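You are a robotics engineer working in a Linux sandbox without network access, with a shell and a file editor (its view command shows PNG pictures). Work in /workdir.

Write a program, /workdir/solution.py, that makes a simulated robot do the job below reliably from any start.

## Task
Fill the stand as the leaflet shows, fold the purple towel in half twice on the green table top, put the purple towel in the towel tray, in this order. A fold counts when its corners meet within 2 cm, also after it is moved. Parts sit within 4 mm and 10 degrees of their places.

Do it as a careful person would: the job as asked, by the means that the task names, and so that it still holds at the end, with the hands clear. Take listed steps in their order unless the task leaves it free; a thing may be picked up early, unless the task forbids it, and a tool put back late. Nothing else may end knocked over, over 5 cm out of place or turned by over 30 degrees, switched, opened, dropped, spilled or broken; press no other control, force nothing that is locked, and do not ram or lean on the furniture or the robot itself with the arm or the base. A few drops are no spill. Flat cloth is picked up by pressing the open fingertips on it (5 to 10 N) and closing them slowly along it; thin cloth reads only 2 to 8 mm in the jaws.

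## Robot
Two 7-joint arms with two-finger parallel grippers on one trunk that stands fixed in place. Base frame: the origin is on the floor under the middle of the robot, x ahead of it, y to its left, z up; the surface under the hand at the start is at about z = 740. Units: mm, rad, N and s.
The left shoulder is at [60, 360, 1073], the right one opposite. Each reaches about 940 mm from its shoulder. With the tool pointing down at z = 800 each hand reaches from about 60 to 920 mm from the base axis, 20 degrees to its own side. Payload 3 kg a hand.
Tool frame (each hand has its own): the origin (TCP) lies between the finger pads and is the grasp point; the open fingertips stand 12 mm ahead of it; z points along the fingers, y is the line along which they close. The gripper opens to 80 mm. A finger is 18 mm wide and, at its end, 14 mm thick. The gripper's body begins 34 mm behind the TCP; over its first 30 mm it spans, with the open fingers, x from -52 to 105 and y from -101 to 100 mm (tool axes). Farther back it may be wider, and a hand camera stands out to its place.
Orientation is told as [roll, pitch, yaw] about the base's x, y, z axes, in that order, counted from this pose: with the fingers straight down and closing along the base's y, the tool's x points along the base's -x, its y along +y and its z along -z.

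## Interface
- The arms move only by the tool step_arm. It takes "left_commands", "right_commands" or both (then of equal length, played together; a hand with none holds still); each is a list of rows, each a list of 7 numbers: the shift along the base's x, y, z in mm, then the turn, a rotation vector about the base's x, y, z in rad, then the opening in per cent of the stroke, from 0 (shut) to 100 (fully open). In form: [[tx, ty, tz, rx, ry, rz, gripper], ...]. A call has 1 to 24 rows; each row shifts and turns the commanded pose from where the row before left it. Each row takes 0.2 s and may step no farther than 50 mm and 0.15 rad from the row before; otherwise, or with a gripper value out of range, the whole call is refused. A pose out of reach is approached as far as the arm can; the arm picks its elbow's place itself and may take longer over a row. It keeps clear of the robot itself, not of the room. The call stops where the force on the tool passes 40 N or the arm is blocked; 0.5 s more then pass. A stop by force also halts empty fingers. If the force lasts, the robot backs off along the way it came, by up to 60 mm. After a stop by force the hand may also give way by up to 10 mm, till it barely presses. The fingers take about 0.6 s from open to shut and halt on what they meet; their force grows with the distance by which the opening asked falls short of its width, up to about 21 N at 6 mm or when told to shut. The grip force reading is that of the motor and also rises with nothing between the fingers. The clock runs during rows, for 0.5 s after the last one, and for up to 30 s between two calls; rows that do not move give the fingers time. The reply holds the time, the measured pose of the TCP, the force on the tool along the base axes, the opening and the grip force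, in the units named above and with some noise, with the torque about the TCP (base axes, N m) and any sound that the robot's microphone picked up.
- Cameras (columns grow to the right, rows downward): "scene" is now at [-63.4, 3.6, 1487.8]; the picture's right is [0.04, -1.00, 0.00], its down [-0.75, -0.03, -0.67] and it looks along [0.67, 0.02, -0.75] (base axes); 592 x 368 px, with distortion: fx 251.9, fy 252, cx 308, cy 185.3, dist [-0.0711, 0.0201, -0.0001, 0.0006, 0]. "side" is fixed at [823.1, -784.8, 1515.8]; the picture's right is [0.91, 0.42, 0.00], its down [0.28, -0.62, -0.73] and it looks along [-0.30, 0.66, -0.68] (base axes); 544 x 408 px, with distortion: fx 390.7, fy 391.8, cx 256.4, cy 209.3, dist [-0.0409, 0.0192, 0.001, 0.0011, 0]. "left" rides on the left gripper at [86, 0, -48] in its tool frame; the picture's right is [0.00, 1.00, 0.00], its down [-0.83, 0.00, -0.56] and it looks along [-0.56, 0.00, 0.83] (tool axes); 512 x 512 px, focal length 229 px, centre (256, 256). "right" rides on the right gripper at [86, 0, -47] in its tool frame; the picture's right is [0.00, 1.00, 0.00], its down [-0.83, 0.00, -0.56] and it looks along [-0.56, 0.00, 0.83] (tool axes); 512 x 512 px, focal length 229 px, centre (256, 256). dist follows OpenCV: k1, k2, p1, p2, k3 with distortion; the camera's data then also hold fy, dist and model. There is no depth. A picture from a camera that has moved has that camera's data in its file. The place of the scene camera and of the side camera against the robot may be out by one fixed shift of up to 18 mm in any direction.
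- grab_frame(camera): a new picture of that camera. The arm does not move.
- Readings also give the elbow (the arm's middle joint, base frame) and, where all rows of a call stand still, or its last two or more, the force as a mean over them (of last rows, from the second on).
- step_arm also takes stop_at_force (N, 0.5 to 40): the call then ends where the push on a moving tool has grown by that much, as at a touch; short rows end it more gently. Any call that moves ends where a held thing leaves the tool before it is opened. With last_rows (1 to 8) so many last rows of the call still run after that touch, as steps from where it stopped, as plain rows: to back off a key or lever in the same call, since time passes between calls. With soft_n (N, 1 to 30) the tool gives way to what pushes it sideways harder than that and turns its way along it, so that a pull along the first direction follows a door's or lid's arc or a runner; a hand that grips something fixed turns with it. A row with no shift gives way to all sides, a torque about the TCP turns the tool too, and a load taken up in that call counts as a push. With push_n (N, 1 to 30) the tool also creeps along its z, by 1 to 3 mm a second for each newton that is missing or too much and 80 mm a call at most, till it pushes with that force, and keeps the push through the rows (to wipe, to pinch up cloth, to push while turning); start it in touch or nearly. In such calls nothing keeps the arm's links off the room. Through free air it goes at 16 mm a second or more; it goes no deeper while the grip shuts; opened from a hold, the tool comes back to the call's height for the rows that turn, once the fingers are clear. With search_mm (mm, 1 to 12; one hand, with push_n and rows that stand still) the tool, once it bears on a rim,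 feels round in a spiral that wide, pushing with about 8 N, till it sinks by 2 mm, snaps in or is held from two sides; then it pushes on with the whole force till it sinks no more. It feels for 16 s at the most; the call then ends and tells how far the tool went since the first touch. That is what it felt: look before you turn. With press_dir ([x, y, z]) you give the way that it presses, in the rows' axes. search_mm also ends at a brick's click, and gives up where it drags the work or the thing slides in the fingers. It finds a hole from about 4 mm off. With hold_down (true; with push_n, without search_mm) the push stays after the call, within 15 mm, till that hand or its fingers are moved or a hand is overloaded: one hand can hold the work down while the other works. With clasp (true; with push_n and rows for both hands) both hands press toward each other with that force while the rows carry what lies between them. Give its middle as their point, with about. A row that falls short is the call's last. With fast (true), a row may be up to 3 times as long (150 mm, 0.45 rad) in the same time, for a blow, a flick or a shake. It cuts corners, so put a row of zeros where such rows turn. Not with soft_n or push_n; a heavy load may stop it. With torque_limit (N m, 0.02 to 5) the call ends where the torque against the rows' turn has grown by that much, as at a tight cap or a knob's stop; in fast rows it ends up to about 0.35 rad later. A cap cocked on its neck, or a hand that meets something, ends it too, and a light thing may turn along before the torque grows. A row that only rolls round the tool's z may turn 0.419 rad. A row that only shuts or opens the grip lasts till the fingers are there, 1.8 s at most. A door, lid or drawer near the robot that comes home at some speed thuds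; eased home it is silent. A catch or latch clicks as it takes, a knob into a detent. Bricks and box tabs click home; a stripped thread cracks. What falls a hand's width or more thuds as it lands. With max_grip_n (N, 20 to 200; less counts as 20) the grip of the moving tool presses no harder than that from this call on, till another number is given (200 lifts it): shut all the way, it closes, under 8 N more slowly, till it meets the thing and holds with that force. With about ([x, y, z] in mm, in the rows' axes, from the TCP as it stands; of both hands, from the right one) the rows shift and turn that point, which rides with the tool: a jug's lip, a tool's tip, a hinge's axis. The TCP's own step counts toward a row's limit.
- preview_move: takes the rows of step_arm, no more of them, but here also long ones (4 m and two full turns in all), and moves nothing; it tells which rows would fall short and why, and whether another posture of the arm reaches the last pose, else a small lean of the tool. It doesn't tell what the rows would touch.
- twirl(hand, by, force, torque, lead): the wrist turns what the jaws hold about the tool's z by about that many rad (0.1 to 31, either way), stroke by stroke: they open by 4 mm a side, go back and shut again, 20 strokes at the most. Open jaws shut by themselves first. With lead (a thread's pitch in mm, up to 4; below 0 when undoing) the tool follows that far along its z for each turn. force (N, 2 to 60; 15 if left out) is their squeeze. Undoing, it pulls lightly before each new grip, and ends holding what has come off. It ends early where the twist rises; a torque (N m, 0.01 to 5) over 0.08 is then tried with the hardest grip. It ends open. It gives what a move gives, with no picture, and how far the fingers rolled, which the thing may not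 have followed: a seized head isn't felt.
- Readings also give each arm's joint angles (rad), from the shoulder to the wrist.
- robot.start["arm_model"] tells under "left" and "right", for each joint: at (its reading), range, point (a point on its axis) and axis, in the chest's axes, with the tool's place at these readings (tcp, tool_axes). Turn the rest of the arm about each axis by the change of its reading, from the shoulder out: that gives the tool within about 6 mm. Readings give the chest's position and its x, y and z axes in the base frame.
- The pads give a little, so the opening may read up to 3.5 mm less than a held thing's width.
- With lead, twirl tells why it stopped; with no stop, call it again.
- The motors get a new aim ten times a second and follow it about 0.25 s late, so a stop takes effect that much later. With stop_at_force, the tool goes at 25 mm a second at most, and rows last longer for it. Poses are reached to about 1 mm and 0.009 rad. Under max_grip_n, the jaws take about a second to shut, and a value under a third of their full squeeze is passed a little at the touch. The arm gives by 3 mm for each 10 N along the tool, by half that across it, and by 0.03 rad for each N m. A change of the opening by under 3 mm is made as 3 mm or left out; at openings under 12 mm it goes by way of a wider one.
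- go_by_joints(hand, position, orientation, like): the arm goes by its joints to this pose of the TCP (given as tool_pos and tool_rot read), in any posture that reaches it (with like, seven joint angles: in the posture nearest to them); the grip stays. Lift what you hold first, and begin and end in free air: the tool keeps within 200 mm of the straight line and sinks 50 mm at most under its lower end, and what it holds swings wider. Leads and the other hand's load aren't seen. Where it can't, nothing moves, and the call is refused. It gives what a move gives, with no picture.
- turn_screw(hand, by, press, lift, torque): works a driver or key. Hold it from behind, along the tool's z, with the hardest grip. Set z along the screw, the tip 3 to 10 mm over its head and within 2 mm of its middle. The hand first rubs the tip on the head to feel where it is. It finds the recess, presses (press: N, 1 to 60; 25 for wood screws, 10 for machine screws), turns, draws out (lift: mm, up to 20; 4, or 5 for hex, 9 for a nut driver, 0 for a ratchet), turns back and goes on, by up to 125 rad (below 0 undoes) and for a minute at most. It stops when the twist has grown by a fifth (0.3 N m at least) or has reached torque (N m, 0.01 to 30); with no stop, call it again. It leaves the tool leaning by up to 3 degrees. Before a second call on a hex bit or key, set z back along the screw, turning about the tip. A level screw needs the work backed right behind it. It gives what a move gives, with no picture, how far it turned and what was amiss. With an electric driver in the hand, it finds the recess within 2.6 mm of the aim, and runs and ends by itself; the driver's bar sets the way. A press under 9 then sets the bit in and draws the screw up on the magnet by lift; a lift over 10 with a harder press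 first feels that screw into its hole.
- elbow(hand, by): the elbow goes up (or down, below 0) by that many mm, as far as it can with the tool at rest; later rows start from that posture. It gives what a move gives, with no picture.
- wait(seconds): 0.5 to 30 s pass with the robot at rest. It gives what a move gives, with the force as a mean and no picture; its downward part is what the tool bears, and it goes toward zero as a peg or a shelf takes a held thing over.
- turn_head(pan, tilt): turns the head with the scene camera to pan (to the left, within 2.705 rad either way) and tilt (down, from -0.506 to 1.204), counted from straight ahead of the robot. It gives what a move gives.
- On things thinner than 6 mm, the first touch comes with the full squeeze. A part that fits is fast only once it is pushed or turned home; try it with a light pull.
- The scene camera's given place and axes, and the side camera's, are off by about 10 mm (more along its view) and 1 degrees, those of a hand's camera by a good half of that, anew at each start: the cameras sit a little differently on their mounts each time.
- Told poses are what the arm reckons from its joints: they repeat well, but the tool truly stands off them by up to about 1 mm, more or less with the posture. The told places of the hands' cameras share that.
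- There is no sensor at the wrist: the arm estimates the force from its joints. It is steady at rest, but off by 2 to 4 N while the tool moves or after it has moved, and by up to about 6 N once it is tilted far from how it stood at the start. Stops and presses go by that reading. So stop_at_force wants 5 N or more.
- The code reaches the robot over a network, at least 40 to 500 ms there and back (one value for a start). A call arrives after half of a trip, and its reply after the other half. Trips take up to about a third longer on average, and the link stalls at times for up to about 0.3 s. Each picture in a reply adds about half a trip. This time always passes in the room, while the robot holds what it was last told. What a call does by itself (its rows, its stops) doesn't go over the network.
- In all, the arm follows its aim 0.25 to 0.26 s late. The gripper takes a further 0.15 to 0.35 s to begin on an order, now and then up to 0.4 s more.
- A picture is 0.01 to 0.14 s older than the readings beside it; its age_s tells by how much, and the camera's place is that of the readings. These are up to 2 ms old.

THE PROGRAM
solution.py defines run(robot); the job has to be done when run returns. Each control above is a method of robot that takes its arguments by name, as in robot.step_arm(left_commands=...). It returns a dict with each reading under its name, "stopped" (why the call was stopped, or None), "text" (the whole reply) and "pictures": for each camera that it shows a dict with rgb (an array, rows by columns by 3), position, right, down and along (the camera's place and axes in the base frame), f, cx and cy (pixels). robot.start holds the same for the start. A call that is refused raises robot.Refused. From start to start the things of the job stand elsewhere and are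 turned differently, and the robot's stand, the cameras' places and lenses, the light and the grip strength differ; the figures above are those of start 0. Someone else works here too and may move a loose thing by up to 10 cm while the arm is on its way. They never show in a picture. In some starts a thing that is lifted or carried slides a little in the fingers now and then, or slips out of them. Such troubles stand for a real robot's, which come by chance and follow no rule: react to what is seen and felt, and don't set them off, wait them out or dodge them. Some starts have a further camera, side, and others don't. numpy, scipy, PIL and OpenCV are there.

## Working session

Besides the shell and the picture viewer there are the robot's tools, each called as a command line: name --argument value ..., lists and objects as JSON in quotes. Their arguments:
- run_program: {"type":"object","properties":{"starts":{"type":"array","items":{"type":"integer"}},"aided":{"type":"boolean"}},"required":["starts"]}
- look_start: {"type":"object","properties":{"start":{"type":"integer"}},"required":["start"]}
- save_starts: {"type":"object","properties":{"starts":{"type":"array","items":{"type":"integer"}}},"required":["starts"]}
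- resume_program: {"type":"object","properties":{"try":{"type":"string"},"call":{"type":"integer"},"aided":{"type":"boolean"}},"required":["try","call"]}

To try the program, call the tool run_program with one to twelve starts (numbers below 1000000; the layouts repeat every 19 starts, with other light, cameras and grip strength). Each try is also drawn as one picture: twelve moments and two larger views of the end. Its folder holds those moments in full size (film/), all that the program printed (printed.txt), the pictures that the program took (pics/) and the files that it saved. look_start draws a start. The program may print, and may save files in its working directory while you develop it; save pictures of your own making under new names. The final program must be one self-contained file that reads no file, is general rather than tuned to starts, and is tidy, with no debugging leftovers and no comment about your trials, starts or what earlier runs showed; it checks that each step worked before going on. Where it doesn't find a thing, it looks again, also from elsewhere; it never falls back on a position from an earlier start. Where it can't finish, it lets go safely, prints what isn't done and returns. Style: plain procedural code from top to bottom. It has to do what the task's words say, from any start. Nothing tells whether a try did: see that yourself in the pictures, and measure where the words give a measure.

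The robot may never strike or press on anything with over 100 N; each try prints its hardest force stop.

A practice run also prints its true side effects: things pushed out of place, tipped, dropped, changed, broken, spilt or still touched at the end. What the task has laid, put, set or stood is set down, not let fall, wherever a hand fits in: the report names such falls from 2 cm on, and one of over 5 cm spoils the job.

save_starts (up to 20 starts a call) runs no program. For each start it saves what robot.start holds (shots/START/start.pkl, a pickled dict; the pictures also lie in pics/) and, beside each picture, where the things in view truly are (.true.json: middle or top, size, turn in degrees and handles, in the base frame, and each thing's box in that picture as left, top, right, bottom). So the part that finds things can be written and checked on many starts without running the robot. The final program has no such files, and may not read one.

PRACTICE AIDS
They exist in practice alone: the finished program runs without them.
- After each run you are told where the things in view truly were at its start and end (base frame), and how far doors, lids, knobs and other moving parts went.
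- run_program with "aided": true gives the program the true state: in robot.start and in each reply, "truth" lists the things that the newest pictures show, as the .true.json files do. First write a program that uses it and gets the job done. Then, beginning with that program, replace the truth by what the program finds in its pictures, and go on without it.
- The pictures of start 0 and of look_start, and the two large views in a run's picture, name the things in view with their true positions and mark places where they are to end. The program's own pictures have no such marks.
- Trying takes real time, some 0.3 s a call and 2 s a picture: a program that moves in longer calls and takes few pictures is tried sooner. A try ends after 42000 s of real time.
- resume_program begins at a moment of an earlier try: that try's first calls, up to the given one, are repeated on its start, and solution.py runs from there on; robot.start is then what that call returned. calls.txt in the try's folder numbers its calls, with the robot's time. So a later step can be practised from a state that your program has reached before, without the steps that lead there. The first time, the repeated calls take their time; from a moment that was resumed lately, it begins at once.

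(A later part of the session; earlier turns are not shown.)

```bash
cd /workdir && cat src/p1_move.py src/p4_spread.py
```

```text
"""Fill the guest stand, fold the purple towel twice and lay it in the towel tray.

Lengths are in mm and angles in rad, in the robot's base frame. A tool pose is
[x, y, z, yaw, pitch, roll]; the place of a thing on the table is [x, y, yaw].
"""
from itertools import permutations, product
from types import SimpleNamespace

import cv2
import numpy as np
from scipy.ndimage import binary_dilation, binary_fill_holes, gaussian_filter1d, map_coordinates, minimum_filter1d
from scipy.optimize import least_squares
from scipy.spatial.distance import pdist
from scipy.spatial.transform import Rotation

TABLE = 740.0
HANDS = ("left", "right")
SIDE = {"left": 1, "right": -1}
OTHER = {"left": "right", "right": "left"}
TOOL_DOWN = np.diag([-1.0, 1.0, -1.0])
CAMERA_IN_TOOL = np.array([86.0, 0.0, -48.0])
STROKE = 80.0
TRAVEL = TABLE + 135
TIME_LIMIT = 2200.0


class Unfinished(Exception):
    """A step could not be done."""


# ---------------------------------------------------------------- geometry

def unit(vector):
    return vector / max(np.linalg.norm(vector), 1e-9)


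def heading(angle):
    return np.array([np.cos(angle), np.sin(angle)])


def bearing(vector):
    return float(np.arctan2(vector[1], vector[0]))


def near_angle(angle, reference, period=2 * np.pi):
    """The angle, shifted by whole periods to lie nearest to the reference."""
    return reference + (angle - reference + period / 2) % period - period / 2


def turned(points, yaw):
    """Points (2-D or 3-D) turned about the vertical."""
    points = np.array(points, float)
    cos, sin = np.cos(yaw), np.sin(yaw)
    points[..., :2] = points[..., :2] @ np.array([[cos, sin], [-sin, cos]])
    return points


def placed(points, place):
    """Points of a thing's own frame, in the base frame when it stands at the place."""
    points = turned(points, place[2])
    points[..., :2] += place[:2]
    return points


def at_height(points, z):
    points = np.asarray(points, float)
    return np.concatenate([points, np.full(points.shape[:-1] + (1,), z)], axis=-1)


def lattice(*axes):
    return np.stack(np.meshgrid(*axes, indexing="ij"), axis=-1).reshape(-1, len(axes)).astype(float)


def pose_at(xy, z, yaw, pitch=0.0, roll=0.0):
    return np.array([xy[0], xy[1], z, yaw, pitch, roll], float)


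def raised(pose, by):
    return pose + np.array([0, 0, by, 0, 0, 0])


def shifted(pose, by):
    return pose + np.r_[by, 0, 0, 0, 0]


def at_level(pose, z):
    return raised(pose, z - pose[2])


def tool_axes(pose):
    return Rotation.from_euler("xyz", pose[[5, 4, 3]]).as_matrix() @ TOOL_DOWN


# ---------------------------------------------------------------- the arms

def shoulder(hand):
    return np.array([60.0, 360.0 * SIDE[hand], 1073.0])


def middle_yaw(hand, xy):
    """The tool's yaw with the last joint in the middle of its range."""
    return bearing(xy[:2] - shoulder(hand)[:2]) - SIDE[hand] * np.pi / 4


def wrist_yaw(hand, xy, yaw):
    return near_angle(yaw, middle_yaw(hand, xy))


def reach_margin(hand, pose):
    """How far the wrist is from being stretched out or folded up; below 0 is out of reach."""
    along = tool_axes(pose)[:, 2]
    back = shoulder(hand) - (pose[:3] - 207 * along)
    distance = np.hypot(back @ along, np.linalg.norm(back - (back @ along) * along) - 88)
    return min(712 - distance, distance - 215)


def tool_pose(bot, hand):
    roll, pitch, yaw = bot.reply[hand + "_tool_rot"]
    last_joint = bot.reply[hand + "_joint angles"][6]
    position = np.array(bot.reply[hand + "_tool_pos"], float)
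    expected = middle_yaw(hand, position) + SIDE[hand] * (last_joint + np.pi / 4)
    return np.r_[position, near_angle(yaw, expected), pitch, roll]


def finger_gap(bot, hand):
    return bot.reply[hand + "_finger_gap"]


def rows_along(start, poses, openings):
    """The rows of step_arm that lead from the start through the poses."""
    rows = []
    for pose, opening in zip(poses, openings):
        turn = Rotation.from_matrix(tool_axes(pose) @ tool_axes(start).T).as_rotvec()
        rows.append([float(v) for v in (*(pose[:3] - start[:3]), *turn, 100 * opening / STROKE)])
        start = pose
    return rows


def send(bot, rows, **options):
    """Play each hand's rows; tells whether all of them ran."""
    count = len(next(iter(rows.values())))
    for hand in rows:
        bot.opening[hand] = rows[hand][-1][6] * STROKE / 100
    for first in range(0, count, 24):
        commands = {hand + "_commands": rows[hand][first:first + 24] for hand in rows}
        bot.reply = bot.robot.step_arm(**commands, **options)
        if bot.reply["stopped"] or "out of reach" in bot.reply["text"]:
            return False
    return True


def move(bot, ways, step=45.0, opening=None, **options):
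    """Lead each hand in `ways` through its pose or poses, starting and ending gently."""
    ways = {hand: np.vstack([tool_pose(bot, hand), way]) for hand, way in ways.items()}
    legs = np.max([np.maximum(np.linalg.norm(np.diff(way[:, :3], axis=0), axis=1) / step,
                              np.linalg.norm(np.diff(way[:, 3:], axis=0), axis=1) / 0.125)
                   for way in ways.values()], axis=0)
    marks = np.r_[0, np.cumsum(legs + 1e-6)]
    if marks[-1] > 2.1:
        speeds = np.r_[0.35, 0.7, np.ones(int(np.ceil(marks[-1] - 2.1))), 0.7, 0.35]
    else:
        speeds = np.ones(int(np.ceil(marks[-1])))
    times = np.cumsum(speeds) / speeds.sum() * marks[-1]
    rows = {}
    for hand, way in ways.items():
        poses = np.array([np.interp(times, marks, column) for column in way.T]).T
        gap = bot.opening[hand] if opening is None else opening
        rows[hand] = rows_along(way[0], poses, [gap] * len(poses))
    return send(bot, rows, **options)


def set_fingers(bot, hands, openings, shift=(0.0, 0.0), **options):
    """Give the fingers these openings row by row, while the hands shift by so much in each."""
    rows = [[*map(float, shift), 0.0, 0.0, 0.0, 0.0, 100 * float(opening) / STROKE] for opening in openings]
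    return send(bot, {hand: rows for hand in hands}, **options)


def arrived(bot, hand, pose, within=4.0):
    now = tool_pose(bot, hand)
    return np.linalg.norm(now[:3] - pose[:3]) < within and np.abs(now[3:] - pose[3:]).max() < 0.05


def can_follow(bot, ways):
    """Asks the robot whether the hands can go through their poses from where they are."""
    commands = {}
    for hand, way in ways.items():
        way = np.vstack([tool_pose(bot, hand), way])
        poses = [a + (b - a) * share for a, b in zip(way, way[1:]) for share in (0.34, 0.67, 1.0)]
        commands[hand + "_commands"] = rows_along(way[0], poses, [bot.opening[hand]] * len(poses))
    try:
        return "fall short" not in bot.robot.preview_move(**commands)["text"]
    except bot.robot.Refused:
        return False


def rest_pose(hand):
    return pose_at((360, 540 * SIDE[hand]), 1090, 0.0)


def unwind_wrist(bot, hand):
    """If the wrist has turned over, draw the empty hand back into free air and bring it into its first posture."""
    if bot.reply[hand + "_joint angles"][5] < -0.3 or abs(bot.reply[hand + "_joint angles"][4]) > 2.5:
        now = tool_pose(bot, hand)
        move(bot, {hand: np.r_[min(now[0], 400), now[1], max(now[2], TABLE + 190), now[3:]]})
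        bot.reply = bot.robot.go_by_joints(hand=hand, position=rest_pose(hand)[:3].tolist(), orientation=[0.0] * 3,
                                           like=list(bot.robot.start[hand + "_joint angles"]))


def travel(bot, goals, level=TRAVEL, opening=None):
    """Take empty hands up, across and down to their goals; a hand in the other's way goes first."""
    for hand in goals if len(goals) == 2 else ():
        if SIDE[hand] * (tool_pose(bot, hand)[1] - goals[OTHER[hand]][1]) < 200:
            travel(bot, {hand: at_level(goals[hand], max(goals[hand][2], level))}, level, opening)
    ways = {}
    for hand, goal in goals.items():
        now = tool_pose(bot, hand)
        ways[hand] = [at_level(now, max(now[2], level)), at_level(goal, max(goal[2], level)), goal]
    move(bot, ways, opening=opening)
    for hand, goal in goals.items():
        if not arrived(bot, hand, goal):
            unwind_wrist(bot, hand)
            move(bot, {hand: ways[hand][1:]})
    return all(arrived(bot, hand, goal) for hand, goal in goals.items())


def park(bot, hands):
    """Take empty hands out of the way."""
    goals = {hand: rest_pose(hand) for hand in hands if not arrived(bot, hand, rest_pose(hand))}
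    if goals:
        travel(bot, goals)


# ---------------------------------------------------------------- seeing the towel

TOWEL_LENGTH, TOWEL_WIDTH = 457.0, 274.0
DIAGONAL = float(np.hypot(TOWEL_LENGTH, TOWEL_WIDTH))
STRIP, PACKET = (136.0, 453.0), (138.0, 228.0)
CELL = 2.0
SPACING = 3.0


def even_outline(points):
    """A closed line as evenly spaced points, counterclockwise."""
    points = gaussian_filter1d(points, 1.0, axis=0, mode="wrap")
    points = points if cv2.contourArea(points.astype(np.float32), True) > 0 else points[::-1]
    points = np.vstack([points, points[:1]])
    lengths = np.r_[0, np.cumsum(np.linalg.norm(np.diff(points, axis=0), axis=1))]
    marks = np.arange(0, lengths[-1], SPACING)
    return np.c_[np.interp(marks, lengths, points[:, 0]), np.interp(marks, lengths, points[:, 1])]


def fit_line(points):
    """The direction of the best line, from the first point to the last, and the scatter about it."""
    _, spread, directions = np.linalg.svd(points - points.mean(axis=0))
    return directions[0] * np.sign(directions[0] @ (points[-1] - points[0])), spread[1] / np.sqrt(len(points))


def outline_corners(outline, cloth):
    """Where the outline juts out: the tip, its angle and legs, the way inward and how unlike a flat corner it is."""
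    back, ahead = np.roll(outline, 12, axis=0) - outline, np.roll(outline, -12, axis=0) - outline
    angles = (np.arctan2(back[:, 1], back[:, 0]) - np.arctan2(ahead[:, 1], ahead[:, 0])) % (2 * np.pi)
    corners = []
    for index in np.flatnonzero((angles == minimum_filter1d(angles, 21, mode="wrap")) & (angles < 2.4)):
        legs, scatter = zip(*(fit_line(np.take(outline, index + way * np.arange(3, 24), axis=0, mode="wrap"))
                              for way in (1, -1)))
        near = cloth[np.linalg.norm(cloth - outline[index], axis=1) < 60]
        corners.append(SimpleNamespace(tip=outline[index], angle=angles[index], legs=legs,
                                       inward=unit(near.mean(axis=0) - outline[index]),
                                       flaw=abs(legs[0] @ legs[1]) / 0.3 + max(scatter) / 3))
    return corners


def towel_shape(scene, views, z=TABLE + 4):
    """What the views show of the towel from above, at this height; None where they show none."""
    (x0, y0), (x1, y1) = scene.table
    xs, ys = np.arange(x0 - 40, x1, CELL), np.arange(y0, y1, CELL)
    cells = lattice(xs, ys).reshape(len(xs), len(ys), 2)
    tint = np.fmin.reduce([sample(view, view.tone[..., :2].min(axis=2), at_height(cells, z)) for view in views])
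    patch = binary_fill_holes(largest_patch(tint > 0.24))
    if patch.sum() * CELL ** 2 < 5000:
        return None
    fine = cv2.resize(patch.astype(np.uint8) * 255, None, fx=4, fy=4, interpolation=cv2.INTER_LINEAR) > 127
    border = max(cv2.findContours(fine.astype(np.uint8), cv2.RETR_EXTERNAL, cv2.CHAIN_APPROX_NONE)[0], key=len)
    outline = even_outline(cells[0, 0] + CELL * (border[::4, 0, ::-1] - 1.5) / 4)
    cloth = cells[patch]
    place, half = best_rectangle(outline)
    return SimpleNamespace(views=views, outline=outline, cloth=cloth, middle=cloth.mean(axis=0), place=place,
                           size=2 * half, area=len(cloth) * CELL ** 2, corners=outline_corners(outline, cloth),
                           whole=np.isfinite(tint[binary_dilation(patch)]).all())


def best_rectangle(outline):
    """The rectangle that fits the outline: its place, with y along its length, and its half sizes."""
    middle, sizes, degrees = cv2.minAreaRect(outline.astype(np.float32))
    yaw = near_angle(np.radians(degrees) + (np.pi / 2 if sizes[0] > sizes[1] else 0), 0.0, np.pi)
    fit = least_squares(lambda v: np.max(np.abs(turned(outline - v[:2], -v[2])) - v[3:], axis=1),
                        [*middle, yaw, min(sizes) / 2, max(sizes) / 2], loss="soft_l1", x_scale=[1, 1, 0.01, 1, 1])
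    return fit.x[:3], fit.x[3:]


def rectangle_corners(towel):
    """The outline's four corners: near and far at its right end, near and far at its left end."""
    corners = []
    for along, across in lattice([-1, 1], [-1, 1]):
        index = np.argmax(towel.outline @ turned((across, along), towel.place[2]))
        legs = [np.take(towel.outline, index + way * np.arange(3, 12), axis=0, mode="wrap") for way in (1, -1)]
        local = [turned(leg - towel.place[:2], -towel.place[2]) for leg in legs]
        side, end = local if along * across < 0 else local[::-1]
        corners.append(placed((side[:, 0].mean(), end[:, 1].mean()), towel.place))
    return np.reshape(corners, (2, 2, 2))


def raggedness(towel):
    """How far the outline and its rectangle lie from each other at the worst."""
    local, half = turned(towel.outline - towel.place[:2], -towel.place[2]), towel.size / 2
    at_corners = np.linalg.norm(local - lattice([-1, 1], [-1, 1])[:, None] * half, axis=2).min(axis=1)
    return max(np.abs(np.max(np.abs(local) - half, axis=1)).max(), at_corners.max())


def lies_flat(towel):
    return np.abs(towel.size - (TOWEL_WIDTH, TOWEL_LENGTH)).max() < 10 and raggedness(towel) < 12


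def edge_share(towel, start, end):
    """The share of the line between two points along which an edge of the cloth shows."""
    across = np.arange(-20, 21, 2.0)[:, None] * heading(bearing(end - start) + np.pi / 2)
    probes = at_height(np.linspace(start, end, 36)[3:-3, None] + across, TABLE + 8)
    values = np.array([sample(view, view.tone[..., 2], probes) for view in towel.views])
    return np.mean(np.any(np.abs(values[..., 2:] - values[..., :-2]) > 0.07, axis=(0, 2)))


def within_reach(hand, pose):
    """The pose, shifted toward the shoulder or away from it as far as the arm needs."""
    for _ in range(40):
        outward = pose[:2] - shoulder(hand)[:2]
        if reach_margin(hand, pose) < 10:
            pose = shifted(pose, 10 * unit(outward) * np.sign(400 - np.linalg.norm(outward)))
    return pose


def see_towel(bot, scene, z=TABLE + 4):
    """Look at the towel from above with both hands."""
    views = []
    for shift in (0, 0, -120, 120):
        middle = scene.towel[:, :2].mean(axis=0) if len(scene.towel) else np.array([520.0, -50.0])
        spots = {hand: middle + (60 + shift, 170 * SIDE[hand]) for hand in HANDS}
        goals = {hand: within_reach(hand, pose_at(spots[hand], 1110, 0.0, 0.3)) for hand in HANDS}
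        if not travel(bot, goals, opening=STROKE):
            park(bot, HANDS)
            travel(bot, goals, opening=STROKE)
        views += [look(bot, hand) for hand in HANDS]
        towel = towel_shape(scene, views, z)
< truncated lines 353-379 >
...=gap):
        return
    move(bot, poses, step=5, stop_at_force=7, max_grip_n=200)
    set_fingers(bot, poses, [gap] * 5, push_n=8)
    while gap > 0 and not set_fingers(bot, poses, [*np.arange(gap - CLOSING_STEP, 5, -CLOSING_STEP), 0],
                                      inward * CLOSING_STEP / 2, push_n=8):
        gap = min(gap - 2 * CLOSING_STEP, max(finger_gap(bot, hand) for hand in poses))
    set_fingers(bot, poses, [0])


def take_hold(bot, scene, poses, inward):
    """Pinch with each hand; tells whether all hold cloth.

    A hand that gets several layers pinches again more narrowly; one that gets none goes farther inward.
    """
    points = obstacles(scene)
    for deeper, gap, turn in ((0, PINCH_GAP, 0.0), (4, 30.0, 0.0), (10, 50.0, 0.0), (22, 58.0, 0.5)):
        tries = {hand: shifted(pose, deeper * inward[hand]) + [0, 0, 0, turn * SIDE[hand], 0, 0]
                 for hand, pose in poses.items() if hand not in holding(bot)}
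        if tries and hands_fit(tries, points, 5, gap):
            pinch(bot, tries, gap)
            move(bot, {hand: raised(tool_pose(bot, hand), 15) for hand in tries})
            overfull = [hand for hand in tries if not deeper and finger_gap(bot, hand) > 7.2]
            if overfull:
                release(bot, overfull)
    return set(poses) <= set(holding(bot))


def release(bot, hands, forward=STILL, gap=PINCH_GAP, draw_back=25.0):
    """Open the fingers, with the rear one staying in place, and lift them off the cloth."""
    if not set_fingers(bot, hands, np.linspace(4, gap + 8, 5)[1:], forward * (gap / 2 - 4) / 4):
        set_fingers(bot, hands, [gap + 8])
    poses = {hand: tool_pose(bot, hand) for hand in hands}
    backs = {hand: pose - np.r_[draw_back * tool_axes(pose)[:, 2], 0, 0, 0] for hand, pose in poses.items()}
    move(bot, {hand: [back, at_level(back, max(back[2], TRAVEL))] for hand, back in backs.items()}, step=30)


def give_up_hold(bot):
    """Lower what the hands still hold until it bears on something, and open them."""
    poses = {hand: tool_pose(bot, hand) for hand in holding(bot)}
    if poses:
        lows = {hand: pose_at(pose, min(pose[2], TABLE + 140), pose[3]) for hand, pose in poses.items()}
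        move(bot, lows, step=30)
        move(bot, {hand: at_level(pose, TABLE + 30) for hand, pose in lows.items()}, step=5, stop_at_force=7)
    shut = [hand for hand in HANDS if not bot.opening[hand]]
    if shut:
        release(bot, shut, gap=min(max(PINCH_GAP, *(finger_gap(bot, hand) for hand in shut)), STROKE - 8))


def drape_way(end, forward, hang, drag=55.0):
    """The poses that lay cloth, which hangs this far down from the hand, by drawing it forward to the end."""
    run = hang + drag - (end[2] - TABLE)
    stations = ((run + drag, hang + 24), (run, hang), (run - 60, hang - 25), (run - 110, hang - 60))
    return np.array([at_level(shifted(end, -back * forward), TABLE + height) for back, height in stations] + [end])


def roll_toward(pose, way):
    """The sign of the roll that points the fingers this way."""
    return np.sign(heading(pose[3] + np.pi / 2) @ way)


def edge_poses(mat, across, span, z, lean=LEAN):
    """Both hands on a line along the mat, closing across it, with their cameras outward."""
    return {hand: pose_at(placed((across, SIDE[hand] * span / 2), mat), z, mat[2] - SIDE[hand] * np.pi / 2, lean)
            for hand in HANDS}


def hands_fit(poses, points, room, gap=PINCH_GAP):
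    return all(can_take(hand, pose) and clearance(pose, gap, points) > room for hand, pose in poses.items())


def ways_fit(ways, points, room, gap=PINCH_GAP):
    return all(hands_fit({hand: pose}, points, room, gap) for hand in ways for pose in ways[hand])


def choose_mat(scene, width, near_length, far_length, workable):
    """A roomy, workable place for a towel of this size, with y along its near and its far side."""
    points = obstacles(scene)
    plan_view = points[np.unique(np.round(points[:, :2] / 12), axis=0, return_index=True)[1], :2]
    corners = np.array([(-width, near_length), (-width, -near_length), (width, far_length), (width, -far_length)]) / 2
    front, back = max(scene.table[0, 0], 235), scene.table[1, 0]

    def rate(spots, yaw):
        local = turned(plan_view, -yaw) - turned(spots, -yaw)[:, None]
        length = (near_length + far_length) / 2 + (far_length - near_length) * local[..., 0] / width
        room = np.maximum(np.abs(local[..., 0]) - width / 2, np.abs(local[..., 1]) - length / 2).min(axis=1)
        tips = spots[:, None] + turned(corners, yaw)
        off_shoulders = np.linalg.norm(np.abs(tips) - shoulder("left")[:2], axis=2) - 250
        room = np.minimum(room, np.min([tips[..., 0] - front, back - tips[..., 0], off_shoulders], axis=(0, 2)))
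        worth = (np.minimum(room, 35) + 2 * np.minimum(room, 10) - 20 * abs(yaw)
                 - 0.07 * np.linalg.norm(spots - (front + 190, 0), axis=1))
        return [(value, np.r_[spot, yaw]) for value, spot in zip(worth, spots)]

    def best(options):
        mats = (mat for _, mat in sorted(options, key=lambda option: -option[0])[:2500])
        return next((mat for mat in mats if workable(mat, points)), None)

    spots = lattice(np.arange(front + width / 2, min(front + 400, 760), 15), np.arange(-210, 211, 15))
    rough = best([option for yaw in np.radians(np.arange(-30, 31, 10)) for option in rate(spots, yaw)])
    if rough is None:
        raise Unfinished("there is no room for the towel")
    return best([option for turn in (-0.09, 0, 0.09) for option in rate(spots_round(rough, 24, 3), rough[2] + turn)])


# ---------------------------------------------------------------- spreading the towel

EDGE_SPAN, DIAGONAL_SPAN = TOWEL_LENGTH - 2 * INSET, DIAGONAL - 70
LAST_HEIGHT, LAST_ROLL = 45.0, 0.5


def span_of(bot):
    return np.linalg.norm(tool_pose(bot, "left")[:3] - tool_pose(bot, "right")[:3])


def spreading_ways(mat, lead, span):
    """Ways that lay the hanging towel forward (lead 1) or backward (-1) on the mat.

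    At their end the fingers point ahead, so that the hem beyond them isn't tucked under.
    """
    forward, ways = lead * heading(mat[2]), {}
    for hand, end in edge_poses(mat, lead * (TOWEL_WIDTH / 2 - HEM - 12), span, TABLE + LAST_HEIGHT).items():
        way = drape_way(end, forward, TOWEL_WIDTH - HEM + 20)
        way = np.insert(way, 4, 0.4 * way[3] + 0.6 * way[4], axis=0)
        way[4:, 5] = LAST_ROLL * roll_toward(end, forward)
        ways[hand] = [within_reach(hand, pose) for pose in way[:-1]] + [way[-1]]
    return ways


def lay_between_hands(bot, mat, lead, longest):
    """Draw the towel taut between both hands, hanging free, and lay it down."""
    def starts(span):
        return {hand: way[0] for hand, way in spreading_ways(mat, lead, span).items()}

    poses = {hand: tool_pose(bot, hand) for hand in HANDS}
    move(bot, {hand: [at_level((3 * poses[hand] + start) / 4, max(poses[hand][2], TABLE + 170)), start]
               for hand, start in starts(min(span_of(bot), longest) - 8).items()}, step=30)
    taut = len(holding(bot)) < 2 or not move(bot, starts(longest), step=2.5, stop_at_force=6)
    ways = spreading_ways(mat, lead, span_of(bot) - 8 * taut)
    for stage in (slice(None), slice(-2, None)):
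        if move(bot, {hand: way[stage] for hand, way in ways.items()}, step=22):
            release(bot, HANDS, lead * heading(mat[2]))
            return


def corner_pose(scene, hand, spot, yaw, turns=(0, 0.3, -0.3, 0.6, -0.6)):
    """A pose to pinch at the spot with about this yaw that keeps clear of other things; None if there is none."""
    points = obstacles(scene)
    tries = [pose_at(spot, TOUCH, wrist_yaw(hand, spot, yaw + turn), lean)
             for turn in turns for lean in (LEAN, 0.0, STEEP_LEAN)]
    return next((pose for pose in tries if hands_fit({hand: pose}, points, 10)), None)


def tip_pose(scene, hand, corner):
    """A pose to pinch across a corner, if it can be with the camera toward the tip."""
    return corner_pose(scene, hand, corner.tip + 40 * corner.inward, bearing(corner.inward),
                       (0, 0.4, -0.4, 0.8, -0.8, np.pi, np.pi + 0.5, np.pi - 0.5))


def plan_edges(scene, towel):
    """Pairs of corners that look like the ends of a long edge, with the poses to pinch them."""
    plans = []
    for right, left in permutations(towel.corners, 2):
        chord = left.tip - right.tip
        distance, along = np.linalg.norm(chord), unit(chord)
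        flat = [corner for corner, way in ((right, along), (left, -along))
                if corner.flaw < 1.4 and max(leg @ way for leg in corner.legs) > 0.97]
        if not (flat and along[1] > 0.55 and -75 < distance - TOWEL_LENGTH < 25):
            continue
        forward = turned(along, -np.pi / 2)
        lead = -np.sign(flat[0].inward @ forward)
        corners, poses = {"left": left, "right": right}, {}
        for hand, corner in corners.items():
            square = -SIDE[hand] * INSET * along - lead * HEM * forward
            spot = corner.tip + (square if corner.flaw < 1.4 else 40 * corner.inward)
            poses[hand] = corner_pose(scene, hand, spot, bearing(-SIDE[hand] * along))
        if all(pose is not None for pose in poses.values()):
            worth = 3 * edge_share(towel, right.tip, left.tip) + len(flat) - abs(distance - TOWEL_LENGTH) / 60
            plans.append(SimpleNamespace(worth=worth, poses=poses, lead=lead,
                                         inward={hand: corner.inward for hand, corner in corners.items()}))
    return plans


def lay_by_edge(bot, scene, plan):
    """Take the towel by the ends of a long edge and lay it open."""
    def workable(mat, points):
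        lines = (edge_poses(mat, across, EDGE_SPAN, TOUCH) for across in np.array([-1, 0, 1]) * (TOWEL_WIDTH / 2 - HEM))
        return (all(hands_fit(line, points, 6) for line in lines)
                and ways_fit(spreading_ways(mat, plan.lead, EDGE_SPAN), points, 5))

    mat = choose_mat(scene, TOWEL_WIDTH, TOWEL_LENGTH, TOWEL_LENGTH, workable)
    if take_hold(bot, scene, plan.poses, plan.inward):
        scene.towel = at_height(mat[None, :2], TABLE)
        lay_between_hands(bot, mat, plan.lead, EDGE_SPAN)


def take_corner(bot, scene, corners):
    """Pinch the first of the corners that a hand can get at; returns that hand, or None."""
    for corner in corners:
        for hand in HANDS if corner.tip[1] > 60 else HANDS[::-1]:
            pose = tip_pose(scene, hand, corner)
            if pose is not None:
                park(bot, [OTHER[hand]])
                return hand if take_hold(bot, scene, {hand: pose}, {hand: corner.inward}) else None
    raise Unfinished("no corner of the towel is in reach")


def trail(bot, hand, mat, hang, last_height):
    """Hang the towel from the hand and lower it along the mat, so that its lowest tip trails; returns the way forward."""
    forward, now = SIDE[hand] * heading(mat[2] + np.pi / 2), tool_pose(bot, hand)
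    way = drape_way(pose_at(mat[:2] + 130 * forward, TABLE + last_height, mat[2] - SIDE[hand] * np.pi / 2), forward, hang)
    way += within_reach(hand, way[0]) - way[0]
    move(bot, {hand: [raised(now, 80), at_level((now + way[0]) / 2, TABLE + 400), way[0]]}, step=30)
    move(bot, {hand: way[1:]}, step=22)
    return forward


def hindmost(corners, forward):
    return sorted(corners, key=lambda corner: corner.tip @ forward + 25 * corner.angle)


def take_trailing_tip(bot, scene, hand, forward):
    """Pinch the tip that trails behind the other hand, if it lies far enough behind."""
    held = tool_pose(bot, OTHER[hand])
    over_tip = pose_at(held[:2] - 280 * forward, TABLE + 220, wrist_yaw(hand, held, held[3] + np.pi))
    if not travel(bot, {hand: within_reach(hand, over_tip)}, opening=STROKE):
        return False
    lying = towel_shape(scene, [look(bot, hand)], TABLE + 8)
    for corner in hindmost(lying.corners if lying else [], forward):
        pose = tip_pose(scene, hand, corner)
        if (held[:2] - corner.tip) @ forward > 145 and pose is not None:
            return take_hold(bot, scene, {hand: pose}, {hand: corner.inward})
    return False


def lay_by_diagonal(bot, scene, towel):
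    """Take the towel by two opposite corners and lay it down.

    Wherever it hangs from, its lowest tip is a true corner; if it hangs short, that tip is taken instead.
    """
    mat = choose_mat(scene, TOWEL_WIDTH, DIAGONAL, DIAGONAL - 140,
                     lambda mat, points: ways_fit(spreading_ways(mat, -1, DIAGONAL_SPAN), points, 10))
    corners = sorted(towel.corners, key=lambda corner: 15 * corner.angle - np.linalg.norm(corner.tip - towel.middle)
                     - corner.tip @ scene.loose_corner)
    for _ in range(3):
        hand = take_corner(bot, scene, corners)
        if not hand:
            return
        scene.towel = at_height(mat[None, :2], TABLE)
        forward = trail(bot, hand, mat, DIAGONAL - 25, 290)
        if hand not in holding(bot):
            return
        if take_trailing_tip(bot, scene, OTHER[hand], forward):
            lay_between_hands(bot, mat, -1, DIAGONAL_SPAN)
            return
        park(bot, [OTHER[hand]])
        trail(bot, hand, mat, 330, 45)
        give_up_hold(bot)
        corners = hindmost(see_towel(bot, scene).corners, forward)


def hem_poses(scene, towel):
    """Both hands on the middles of the flat towel's short hems; None if they don't fit there."""
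    right, left = rectangle_corners(towel).mean(axis=1)
    line, span = np.r_[(right + left) / 2, bearing(left - right) - np.pi / 2], np.linalg.norm(left - right) - 2 * INSET
    tries = [edge_poses(line, 0, span, TOUCH, lean) for lean in (LEAN, STEEP_LEAN)]
    return next((poses for poses in tries if hands_fit(poses, obstacles(scene), 6, FOLD_GAP)), None)


def spread_towel(bot, scene):
    """Lift and lay the towel by its corners until it lies flat, with room to fold it.

    Held by two opposite corners it comes to lie folded along the diagonal, which shows the ends of a long edge.
    Held by those it comes to lie open. The long edges take turns, which draws out the pleats that a pinch leaves.
    """
    best_share, idle, last_lead = 0.0, 0, 0
    while bot.reply["t"] < TIME_LIMIT:
        towel = see_towel(bot, scene)
        if lies_flat(towel) and hem_poses(scene, towel):
            return towel
        share = towel.area / (TOWEL_LENGTH * TOWEL_WIDTH)
        best_share, idle = (share, 0) if share > best_share + 0.04 else (best_share, idle + 1)
        plans = plan_edges(scene, towel) if idle < (2 if best_share < 0.8 else 8) else []
        if plans:
            plan = max(plans, key=lambda plan: plan.worth - 1.6 * (plan.lead == last_lead))
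            lay_by_edge(bot, scene, plan)
            last_lead = plan.lead
        else:
            lay_by_diagonal(bot, scene, towel)
            best_share, last_lead = 0.0, 0
        give_up_hold(bot)
        scene.loose_corner = np.zeros(2)
    raise Unfinished("the towel could not be spread")
```

```bash
cd /workdir && cat src/p2_see.py
```

```text
# ---------------------------------------------------------------- pictures

# A pixel's tone is log(red / green), log(blue / green) and log(green), counted from the table's.
GREEN, WHITE, WOOD, PINK, PURPLE, ORANGE, YELLOW, BLUE, GREY = (1 << bit for bit in range(9))
PALETTE = {GREEN: (0.0, 0.0), WHITE: (0.17, 0.07), WOOD: (0.38, -0.30), PINK: (0.45, 0.15),
           PURPLE: (0.45, 0.48), ORANGE: (0.74, -0.64), YELLOW: (0.29, -0.90), BLUE: (-0.32, 0.48)}
ANY = 511
# Mixes of red, green and blue that grow across an edge.
BRIGHTER, DARKER, LESS_RED, LESS_PALE = (0.6, 0.4, 0.0), (-0.7, -0.3, 0.0), (-1.0, 1.0, 0.0), (0.0, -0.5, -0.5)


def table_tone(bot, view, tone):
    """The table's tone in this view. A camera's first view tells it by the greenest pixels ahead of the robot."""
    if view.hand not in bot.table_tone:
        ahead = tone[inside(table_points(view), np.array([650, 0, 0]), 230, 550) & (tone[..., 2] > 3.8)]
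        bot.table_tone[view.hand] = np.median(ahead[ahead[:, 0] < np.percentile(ahead[:, 0], 50)], axis=0)
    sparse, found = tone[::4, ::4].reshape(-1, 3), bot.table_tone[view.hand]
    for _ in range(2):
        alike = sparse[np.all(np.abs(sparse - found) < (0.08, 0.1, 1.0), axis=1)]
        found = np.median(alike, axis=0) if len(alike) > 600 else found
    return found


def read_picture(bot, hand, picture):
    rgb = cv2.GaussianBlur(np.asarray(picture["rgb"], np.float32), (0, 0), 0.7)
    pose, half_gap = tool_pose(bot, hand), finger_gap(bot, hand) / 2
    own_outline = np.array([(12, half_gap, 15), (-10, half_gap - 3, 12), (25, 0, -34)]) @ tool_axes(pose).T + pose[:3]
    view = SimpleNamespace(hand=hand, rgb=rgb, own_outline=own_outline, focal=float(picture["f"]),
                           centre=np.array([picture["cx"], picture["cy"]], float) - 0.5,
                           told_origin=np.array(picture["position"], float),
                           told_axes=np.array([picture[k] for k in ("right", "down", "along")], float))
    correct_view(view, bot.mount_error[hand])
    red, green, blue = np.log(rgb + 6).transpose(2, 0, 1)
    tone = np.dstack([red - green, blue - green, green])
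    view.tone = tone - table_tone(bot, view, tone)
    distances = [(view.tone[..., 0] - a) ** 2 + (view.tone[..., 1] - b) ** 2 for a, b in PALETTE.values()]
    view.colour = np.array(list(PALETTE), np.uint16)[np.argmin(distances, axis=0)]
    view.colour[(view.colour == WHITE) & (view.tone[..., 2] < -0.35)] = GREY
    return view


def correct_view(view, error):
    """Apply the mount error of the camera: a shift in mm and a turn in mrad, in its own axes."""
    view.origin = view.told_origin + error[:3] @ view.told_axes
    view.axes = Rotation.from_rotvec(error[3:] / 1000).as_matrix() @ view.told_axes
    return view


def look(bot, hand):
    return read_picture(bot, hand, bot.robot.grab_frame(camera=hand)["pictures"][hand])


def project(view, points):
    local = (points - view.origin) @ view.axes.T
    return view.focal * local[..., :2] / np.maximum(local[..., 2:], 1e-3) + view.centre


def in_sight(view, pixels):
    """Which pixels lie in the picture, clear of the hand's own fingers and body."""
    fingertip, pad, body = project(view, view.own_outline)
    aside = np.abs(pixels[..., 0] - view.centre[0])
    last_row = np.where(aside < pad[0] - view.centre[0] - abs(body[0] - view.centre[0]),
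                        min(body[1], 2 * view.centre[1] - 1), fingertip[1] - 4)
    return (aside < view.centre[0] - 1) & (pixels[..., 1] >= 1) & (pixels[..., 1] <= last_row)


def colours_at(view, points):
    """The colour seen toward each point; 0 where the point is not in sight."""
    pixels = project(view, points)
    seen = in_sight(view, pixels)
    index = np.where(seen[..., None], pixels + 0.5, 0).astype(int)
    return view.colour[index[..., 1], index[..., 0]] * seen


def sample(view, layer, points):
    """A layer of the view toward the points; not a number where they are out of sight."""
    pixels = project(view, points)
    values = map_coordinates(layer, [pixels[..., 1], pixels[..., 0]], order=1, mode="nearest")
    return np.where(in_sight(view, pixels), values, np.nan)


def table_points(view, z=TABLE):
    """For each pixel, the x and y at which its ray comes down to this height."""
    rows, columns = np.indices(view.rgb.shape[:2])
    rays = at_height((np.dstack([columns, rows]) - view.centre) / view.focal, 1.0) @ view.axes
    return view.origin[:2] + rays[..., :2] * (z - view.origin[2]) / np.minimum(rays[..., 2:], -1e-3)


def viewpoint(target, yaw, pitch, distance, right=0.0, down=-0.2):
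    """The tool pose whose camera has the target at this distance and place in the picture."""
    pose = pose_at((0, 0), 0, yaw, pitch)
    ray = unit(np.array([-0.56 - 0.83 * down, right, 0.83 - 0.56 * down]))
    pose[:3] = target - tool_axes(pose) @ (CAMERA_IN_TOOL + distance * ray)
    return pose


# ---------------------------------------------------------------- shapes of the things

def circle(radius, z, count, centre=(0, 0)):
    """Points of a level circle and their outward normals."""
    normals = at_height(heading(np.arange(count) * 2 * np.pi / count).T, 0)
    return at_height(centre, TABLE + z) + radius * normals, normals


def rectangle(x0, x1, y0, y1, z, count, sides=range(4)):
    """Points on the sides of a level rectangle and their outward normals."""
    corners = np.array([(x1, y0), (x1, y1), (x0, y1), (x0, y0), (x1, y0)], float)
    shares = np.linspace(0.12, 0.88, count)[:, None]
    points = [corners[i] + shares * (corners[i + 1] - corners[i]) for i in sides]
    normals = [np.tile(heading(i * np.pi / 2), (count, 1)) for i in sides]
    return at_height(np.vstack(points), TABLE + z), at_height(np.vstack(normals), 0)


def facing_up(points):
    points = np.atleast_2d(np.array(points, float))
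    return points, np.tile([0.0, 0.0, 1.0], (len(points), 1))


def surface(patches, turns=0.0):
    """A thing's look: points, normals and the colours they may show, and the turns to try."""
    return SimpleNamespace(points=np.vstack([p for (p, _), _ in patches]),
                           normals=np.vstack([n for (_, n), _ in patches]),
                           colours=np.concatenate([[c] * len(p) for (p, _), c in patches]).astype(np.uint16),
                           turns=np.atleast_1d(turns))


def outline(inner=(), outer=()):
    """A thing's edges: points, normals and the mix that grows outward across each.

    An outer edge counts only where the wall under it is hidden.
    """
    pieces = [*inner, *outer]
    points = np.vstack([p for (p, _), _ in pieces])
    return SimpleNamespace(points=points, normals=np.vstack([n for (_, n), _ in pieces]),
                           mixes=np.vstack([[mix] * len(p) for (p, _), mix in pieces]),
                           inner=np.arange(len(points)) < sum(len(p) for (p, _), _ in inner))


def column(radius, height):
    """Points all over an upright cylinder."""
    return np.vstack([circle(radius, z, int(radius) + 4)[0] for z in np.arange(height, 0, -14)])


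ALL_ROUND = np.arange(-np.pi, np.pi, np.pi / 24)
HALF_ROUND = ALL_ROUND[12:36]
STAND_TOP = TABLE + 22
STAND_FLOOR = TABLE + 6
BEAKER_HOLE = (0.0, 63.5)
BOTTLE_HOLES = {ORANGE: (-43.0, -6.5), BLUE: (0.0, -6.5), YELLOW: (43.0, -6.5)}
SOAP_DISH = (0.0, -65.3)

STAND = SimpleNamespace(
    name="stand",
    look=surface([(facing_up(lattice([0, -56, -28, 28, 56], [22, 30], [STAND_TOP])), WOOD),
                  (facing_up(lattice([-56, -38, 38, 56], [50, 70, 90], [STAND_TOP])), WOOD),
                  (facing_up(lattice([-56, -20, 20, 56], [-55, -72, -90], [STAND_FLOOR])), WOOD | PINK),
                  (facing_up(circle(5, 17, 8, BOTTLE_HOLES[BLUE])[0]), BLUE | GREY | WHITE),
                  (facing_up(rectangle(-76, 76, -109, 109, 12, 7)[0]), ANY - WOOD)], ALL_ROUND),
    edges=outline(inner=[(circle(25.7, 22, 36, BEAKER_HOLE), BRIGHTER),
                         *((circle(14.4, 22, 20, hole), BRIGHTER) for hole in BOTTLE_HOLES.values()),
                         (rectangle(-34.4, 34.4, -88.8, -41.7, 14, 8), BRIGHTER)],
                  outer=[(rectangle(-64, 64, -34, 97.5, 22, 16, range(3)), LESS_RED)]),
    hull=np.vstack([lattice(np.linspace(-64, 64, 12), np.linspace(-34, 98, 12), [STAND_TOP]),
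                    rectangle(-38, 38, -92, -38, 14, 9)[0], rectangle(-64, 64, -98, -34, 6, 12)[0]]))

TRAY_FLOOR = TABLE + 4
TRAY = SimpleNamespace(
    name="tray",
    look=surface([(facing_up(lattice([0, -60, 60], [0, -100, 100], [TRAY_FLOOR])), WHITE | GREY | PURPLE),
                  (facing_up(rectangle(-100, 100, -140, 140, 15, 8)[0]), WHITE | GREY),
                  (facing_up(rectangle(-122, 122, -162, 162, 15, 8)[0]), GREEN | PURPLE)], HALF_ROUND),
    edges=outline(outer=[(rectangle(-110, 110, -150, 150, 25, 30), DARKER)]),
    hull=np.vstack([rectangle(-110, 110, -150, 150, 25, 20)[0], lattice([-108, 108], [-148, 148], [TABLE + 25])]))


def on_leaflet(across, up):
    """Points of the leaning leaflet, from the middle of its lower edge."""
    spots = lattice(across, up)
    return np.c_[0.47 * spots[:, 1], spots[:, 0], TABLE + 0.88 * spots[:, 1]]


LEAFLET = SimpleNamespace(
    name="leaflet",
    look=surface([(facing_up(on_leaflet(np.linspace(-200, 200, 20), [7])), WHITE),
                  (facing_up(on_leaflet([-202, 202], [20, 40, 70, 100, 140, 180, 230, 280])), WHITE),
                  (facing_up(lattice([-8], np.linspace(-200, 200, 20), [TABLE])), GREEN),
                  (facing_up(lattice([0, 5, 10], [-220, 220], [TABLE])), GREEN)], np.linspace(-0.5, 0.5, 11)),
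    hull=np.vstack([on_leaflet(np.linspace(-212, 212, 29), np.linspace(0, 302, 21)),
                    lattice(np.linspace(0, 195, 14), [-212, 212], [TABLE + 5])]))


def make_stance(look, edges, hull, grip_height, holds, tipping=None, tight_holds=()):
    """One way in which a part can rest.

    A hold is the hand's turn against the part, its offset and the width between the fingers. Tipping turns
    the part toward its first stance: the hand's lean before and after, and its height then.
    """
    return SimpleNamespace(look=look, edges=edges, hull=hull, height=hull[:, 2].max() - TABLE, grip_height=grip_height,
                           holds=holds, tipping=tipping, tight_holds=tight_holds)


def round_part(name, hint, upright, lying, edges, hull, width, grip_height, seat):
    """A part that stands on a round foot. When it lies, its top points along its x."""
    height, radius = hull[:, 2].max() - TABLE, width / 2
    laid_hull = np.c_[hull[:, 2] - TABLE - height / 2, hull[:, 1], TABLE + radius - hull[:, 0]]
    return SimpleNamespace(name=name, hint=hint, seat=seat, stances=[
        make_stance(upright, edges, hull, grip_height, [(0.0, 0.0, width)]),
        make_stance(lying, None, laid_hull, radius + 3.5,
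                    [(np.pi, height / 2 - grip_height, width), *((turn, 0.0, width) for turn in (0.0, np.pi))],
                    (-0.35, np.pi / 2 - 0.35, grip_height), [(turn, 0.0, height) for turn in (np.pi / 2, -np.pi / 2)])])


def bottle(name, colour):
    cap = np.vstack([[0, 0, TABLE + 76], circle(5.5, 76, 8)[0]])
    hint = surface([(facing_up(circle(10, z, 6)[0]), colour) for z in (6, 13, 52)])
    upright = surface([(facing_up(cap), WHITE), (facing_up(circle(12, 56, 12)[0]), colour),
                       (circle(13.3, 8, 12), colour), (circle(13.3, 34, 8), WHITE | GREY),
                       (facing_up(circle(17, 76, 8)[0]), ANY - WHITE)])
    lying = surface([(facing_up(lattice([-6, 4, -14, 28, 35], [0, -5, 5], [TABLE + 23])), WHITE | GREY),
                     (facing_up(lattice([-35, -28, -22, 14, 18], [0, -8, 8], [TABLE + 24])), colour),
                     (facing_up(rectangle(-43, 43, -18, 18, 13, 4)[0]), ANY - colour - WHITE)], ALL_ROUND)
    return round_part(name, hint, upright, lying, outline(outer=[(circle(9, 76, 28), LESS_PALE)]),
                      np.vstack([column(13.5, 60), circle(9, 76, 12)[0]]), 27.0, 50.0, BOTTLE_HOLES[colour])


def beaker():
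    hint = surface([(facing_up(circle(radius, 35, 10)[0]), WHITE | GREY) for radius in (14, 21)])
    upright = surface([(facing_up(circle(24.2, 75, 20)[0]), WHITE), (facing_up(circle(9, 75, 8)[0]), GREY | GREEN),
                       (facing_up(circle(15, 75, 8)[0]), GREY | WHITE), (circle(25, 40, 8), WHITE | GREY),
                       (facing_up(circle(33, 75, 16)[0]), GREEN | GREY | PURPLE | WOOD)])
    lying = surface([(facing_up(lattice([0, -17, 17, -34, 34], [0, -15, 15], [TABLE + 46])), WHITE),
                     (facing_up(rectangle(-42, 42, -30, 30, 35, 5)[0]), GREEN | PURPLE | WOOD)], HALF_ROUND)
    edges = outline(inner=[(circle(22.8, 75, 36), BRIGHTER)], outer=[(circle(26.2, 75, 36), DARKER)])
    return round_part("beaker", hint, upright, lying, edges, column(25.7, 75), 51.0, 56.0, BEAKER_HOLE)


def soap_stance(length, width, height, tipping=None):
    x, y = length / 2, width / 2
    look = surface([(facing_up(lattice([0, 5 - x, x - 5], [0, 5 - y, y - 5], [TABLE + height])), PINK),
                    (facing_up(rectangle(4 - x, x - 4, 4 - y, y - 4, height, 4)[0]), PINK),
                    (facing_up(rectangle(-x - 7, x + 7, -y - 7, y + 7, height - 11, 4)[0]), ANY - PINK)], HALF_ROUND)
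    holds = [(turn, offset, length) for offset in (0.0, -7.0) for turn in (np.pi / 2, -np.pi / 2)]
    return make_stance(look, outline(outer=[(rectangle(-x, x, -y, y, height - 4, 12), LESS_RED)]),
                       lattice(np.linspace(-x, x, 7), np.linspace(-y, y, 5), [TABLE + height]), max(23.0, height - 14),
                       holds + [(0.0, 0.0, width), (np.pi, 0.0, width)], tipping)


def soap():
    return SimpleNamespace(name="soap", hint=surface([(facing_up(circle(14, 20, 12)[0]), PINK)]), seat=SOAP_DISH,
                           stances=[soap_stance(64, 42, 22), soap_stance(64, 22, 42, (-0.25, 0.8, 23.0))])


def leaflet_parts():
    """The parts, in the order of the leaflet's steps."""
    return [beaker(), bottle("shampoo", ORANGE), bottle("bath foam", BLUE), bottle("lotion", YELLOW), soap()]


# ---------------------------------------------------------------- finding things

def likeness(views, shape, spots, yaw, lift=0.0):
    """For each spot, the share of the shape's points in sight that show their colour there."""
    normals = turned(shape.normals, yaw)
    points = turned(shape.points, yaw)[None] + at_height(spots, lift)[:, None]
    hits, seen = np.zeros(len(spots)), np.zeros(len(spots))
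    for view in views:
        colours = colours_at(view, points)
        colours[np.einsum("spk,pk->sp", view.origin - points, normals) <= 0] = 0
        hits += np.count_nonzero(colours & shape.colours, axis=1)
        seen += np.count_nonzero(colours, axis=1)
    return hits / np.maximum(seen, 0.6 * len(shape.points))


def find(views, shape, spots, spacing, lift=0.0):
    """The place among the spots where the shape fits the views best, and its likeness."""
    if len(shape.turns) > 1:
        middles = at_height(spots, shape.points[0, 2] + lift)
        spots = spots[np.any([colours_at(view, middles) > GREEN for view in views], axis=0)]
    if not len(spots):
        return np.zeros(3), 0.0
    scores = np.array([likeness(views, shape, spots, yaw, lift) for yaw in shape.turns])
    turn, spot = np.unravel_index(scores.argmax(), scores.shape)
    steps = np.linspace(-1.5, 1.5, 9)
    turns = shape.turns[turn] + (steps * 0.09 if len(shape.turns) > 1 else np.zeros(1))
    spots = spots[spot] + lattice(steps * spacing, steps * spacing)
    scores = np.array([likeness(views, shape, spots, yaw, lift) for yaw in turns])
    turn, spot = np.nonzero(scores >= scores.max() - 0.02)
    return np.r_[spots[spot].mean(axis=0), turns[turn].mean()], scores.max()


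def spots_round(xy, reach, spacing):
    steps = np.arange(-reach, reach + 1, spacing)
    return np.asarray(xy[:2]) + lattice(steps, steps)


def trace_edges(view, edges, place, reach, lift=0.0):
    """Where the edges show in the view: which were found, their pixels and normals there."""
    points = placed(edges.points, place) + [0, 0, lift]
    normals = turned(edges.normals, place[2])
    pixels = project(view, points)
    along = project(view, points + np.cross(normals, [0, 0, 1])) - pixels
    across = along[:, ::-1] * [-1, 1] / np.linalg.norm(along, axis=1, keepdims=True)
    across *= np.sign(np.sum((project(view, points + normals) - pixels) * across, axis=1, keepdims=True))
    offsets = np.arange(-reach - 1, reach + 1.01, 0.5)
    probes = pixels[:, None] + across[:, None] * offsets[:, None]
    values = sum(map_coordinates(view.rgb[..., k], [probes[..., 1], probes[..., 0]], order=1, mode="nearest")
                 * edges.mixes[:, k:k + 1] for k in range(3))
    slope = values[:, 2:] - values[:, :-2]
    peak = np.argmax(slope[:, 1:-1], axis=1) + 1
    before, best, after = (slope[np.arange(len(peak)), peak + k] for k in (-1, 0, 1))
    shift = offsets[peak + 1] + np.clip((before - after) / np.minimum(before - 2 * best + after, -1e-6), -2, 2) / 4
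    wall_hidden = np.sum((view.origin - points) * normals, axis=1) < 0
    found = (best > 3) & in_sight(view, pixels) & (edges.inner | wall_hidden)
    return found, (pixels + across * shift[:, None])[found], across[found]


def edge_errors(view, edges, place, lift, traced):
    found, pixels, across = traced
    return np.sum((project(view, placed(edges.points[found], place) + [0, 0, lift]) - pixels) * across, axis=1)


def fit_edges(view, edges, place, lift=0.0, loose_height=False):
    """The place refined on the edges in the view, the height shift, and the share of edges that agree."""
    guess = np.r_[place, lift]
    stiffness = np.array([0.01, 0.01, 0.5, 0.02 if loose_height else 100.0])
    for reach in (9, 6, 3, 2):
        traced = trace_edges(view, edges, guess[:3], reach, guess[3])
        if traced[0].sum() < 12:
            return place, lift, 0.0
        start = np.r_[guess[:3], lift]
        guess = least_squares(lambda v: np.r_[edge_errors(view, edges, v[:3], v[3], traced), (v - start) * stiffness],
                              guess, loss="cauchy", f_scale=reach / 5, x_scale=[1, 1, 0.01, 1]).x
    agree = np.abs(edge_errors(view, edges, guess[:3], guess[3], traced)) < 0.85
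    return guess[:3], guess[3], agree.sum() / len(edges.points)


def calibrate(bot, views, thing):
    """Find how a hand's camera truly sits, from its views of a thing; tells whether that worked."""
    def errors(values):
        misses = [edge_errors(correct_view(view, values[4:]), thing.edges, values[:3], values[3], edges)
                  for view, edges in traced]
        return np.concatenate(misses + [values[4:] * (0.06, 0.06, 0.02, 0.03, 0.03, 0.03), values[3:4]])

    values = np.r_[thing.place, np.zeros(7)]
    for lifts, reach in (((0, -10, 10, -20, 20), 32), ((0,), 8)):
        traced = []
        for view in views:
            rough = [(*find([view], thing.look, spots_round(values, reach, 8), 6, lift), lift) for lift in lifts]
            place, _, lift = max(rough, key=lambda found: found[1])
            place, lift, agree = fit_edges(view, thing.edges, place, lift, loose_height=True)
            place[2] = near_angle(place[2], thing.place[2], np.pi)
            if agree > 0.3:
                traced.append((view, trace_edges(view, thing.edges, place, 2, lift)))
        if len(traced) < 4:
            return False
        values = least_squares(errors, values, loss="soft_l1", f_scale=0.5).x
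        values = least_squares(errors, values, loss="cauchy", f_scale=0.4).x
        views = [correct_view(view, values[4:]) for view in views]
    if np.median(np.abs(errors(values))) > 0.35:
        return False
    thing.place, bot.mount_error[views[0].hand] = values[:3], values[4:]
    return True
```

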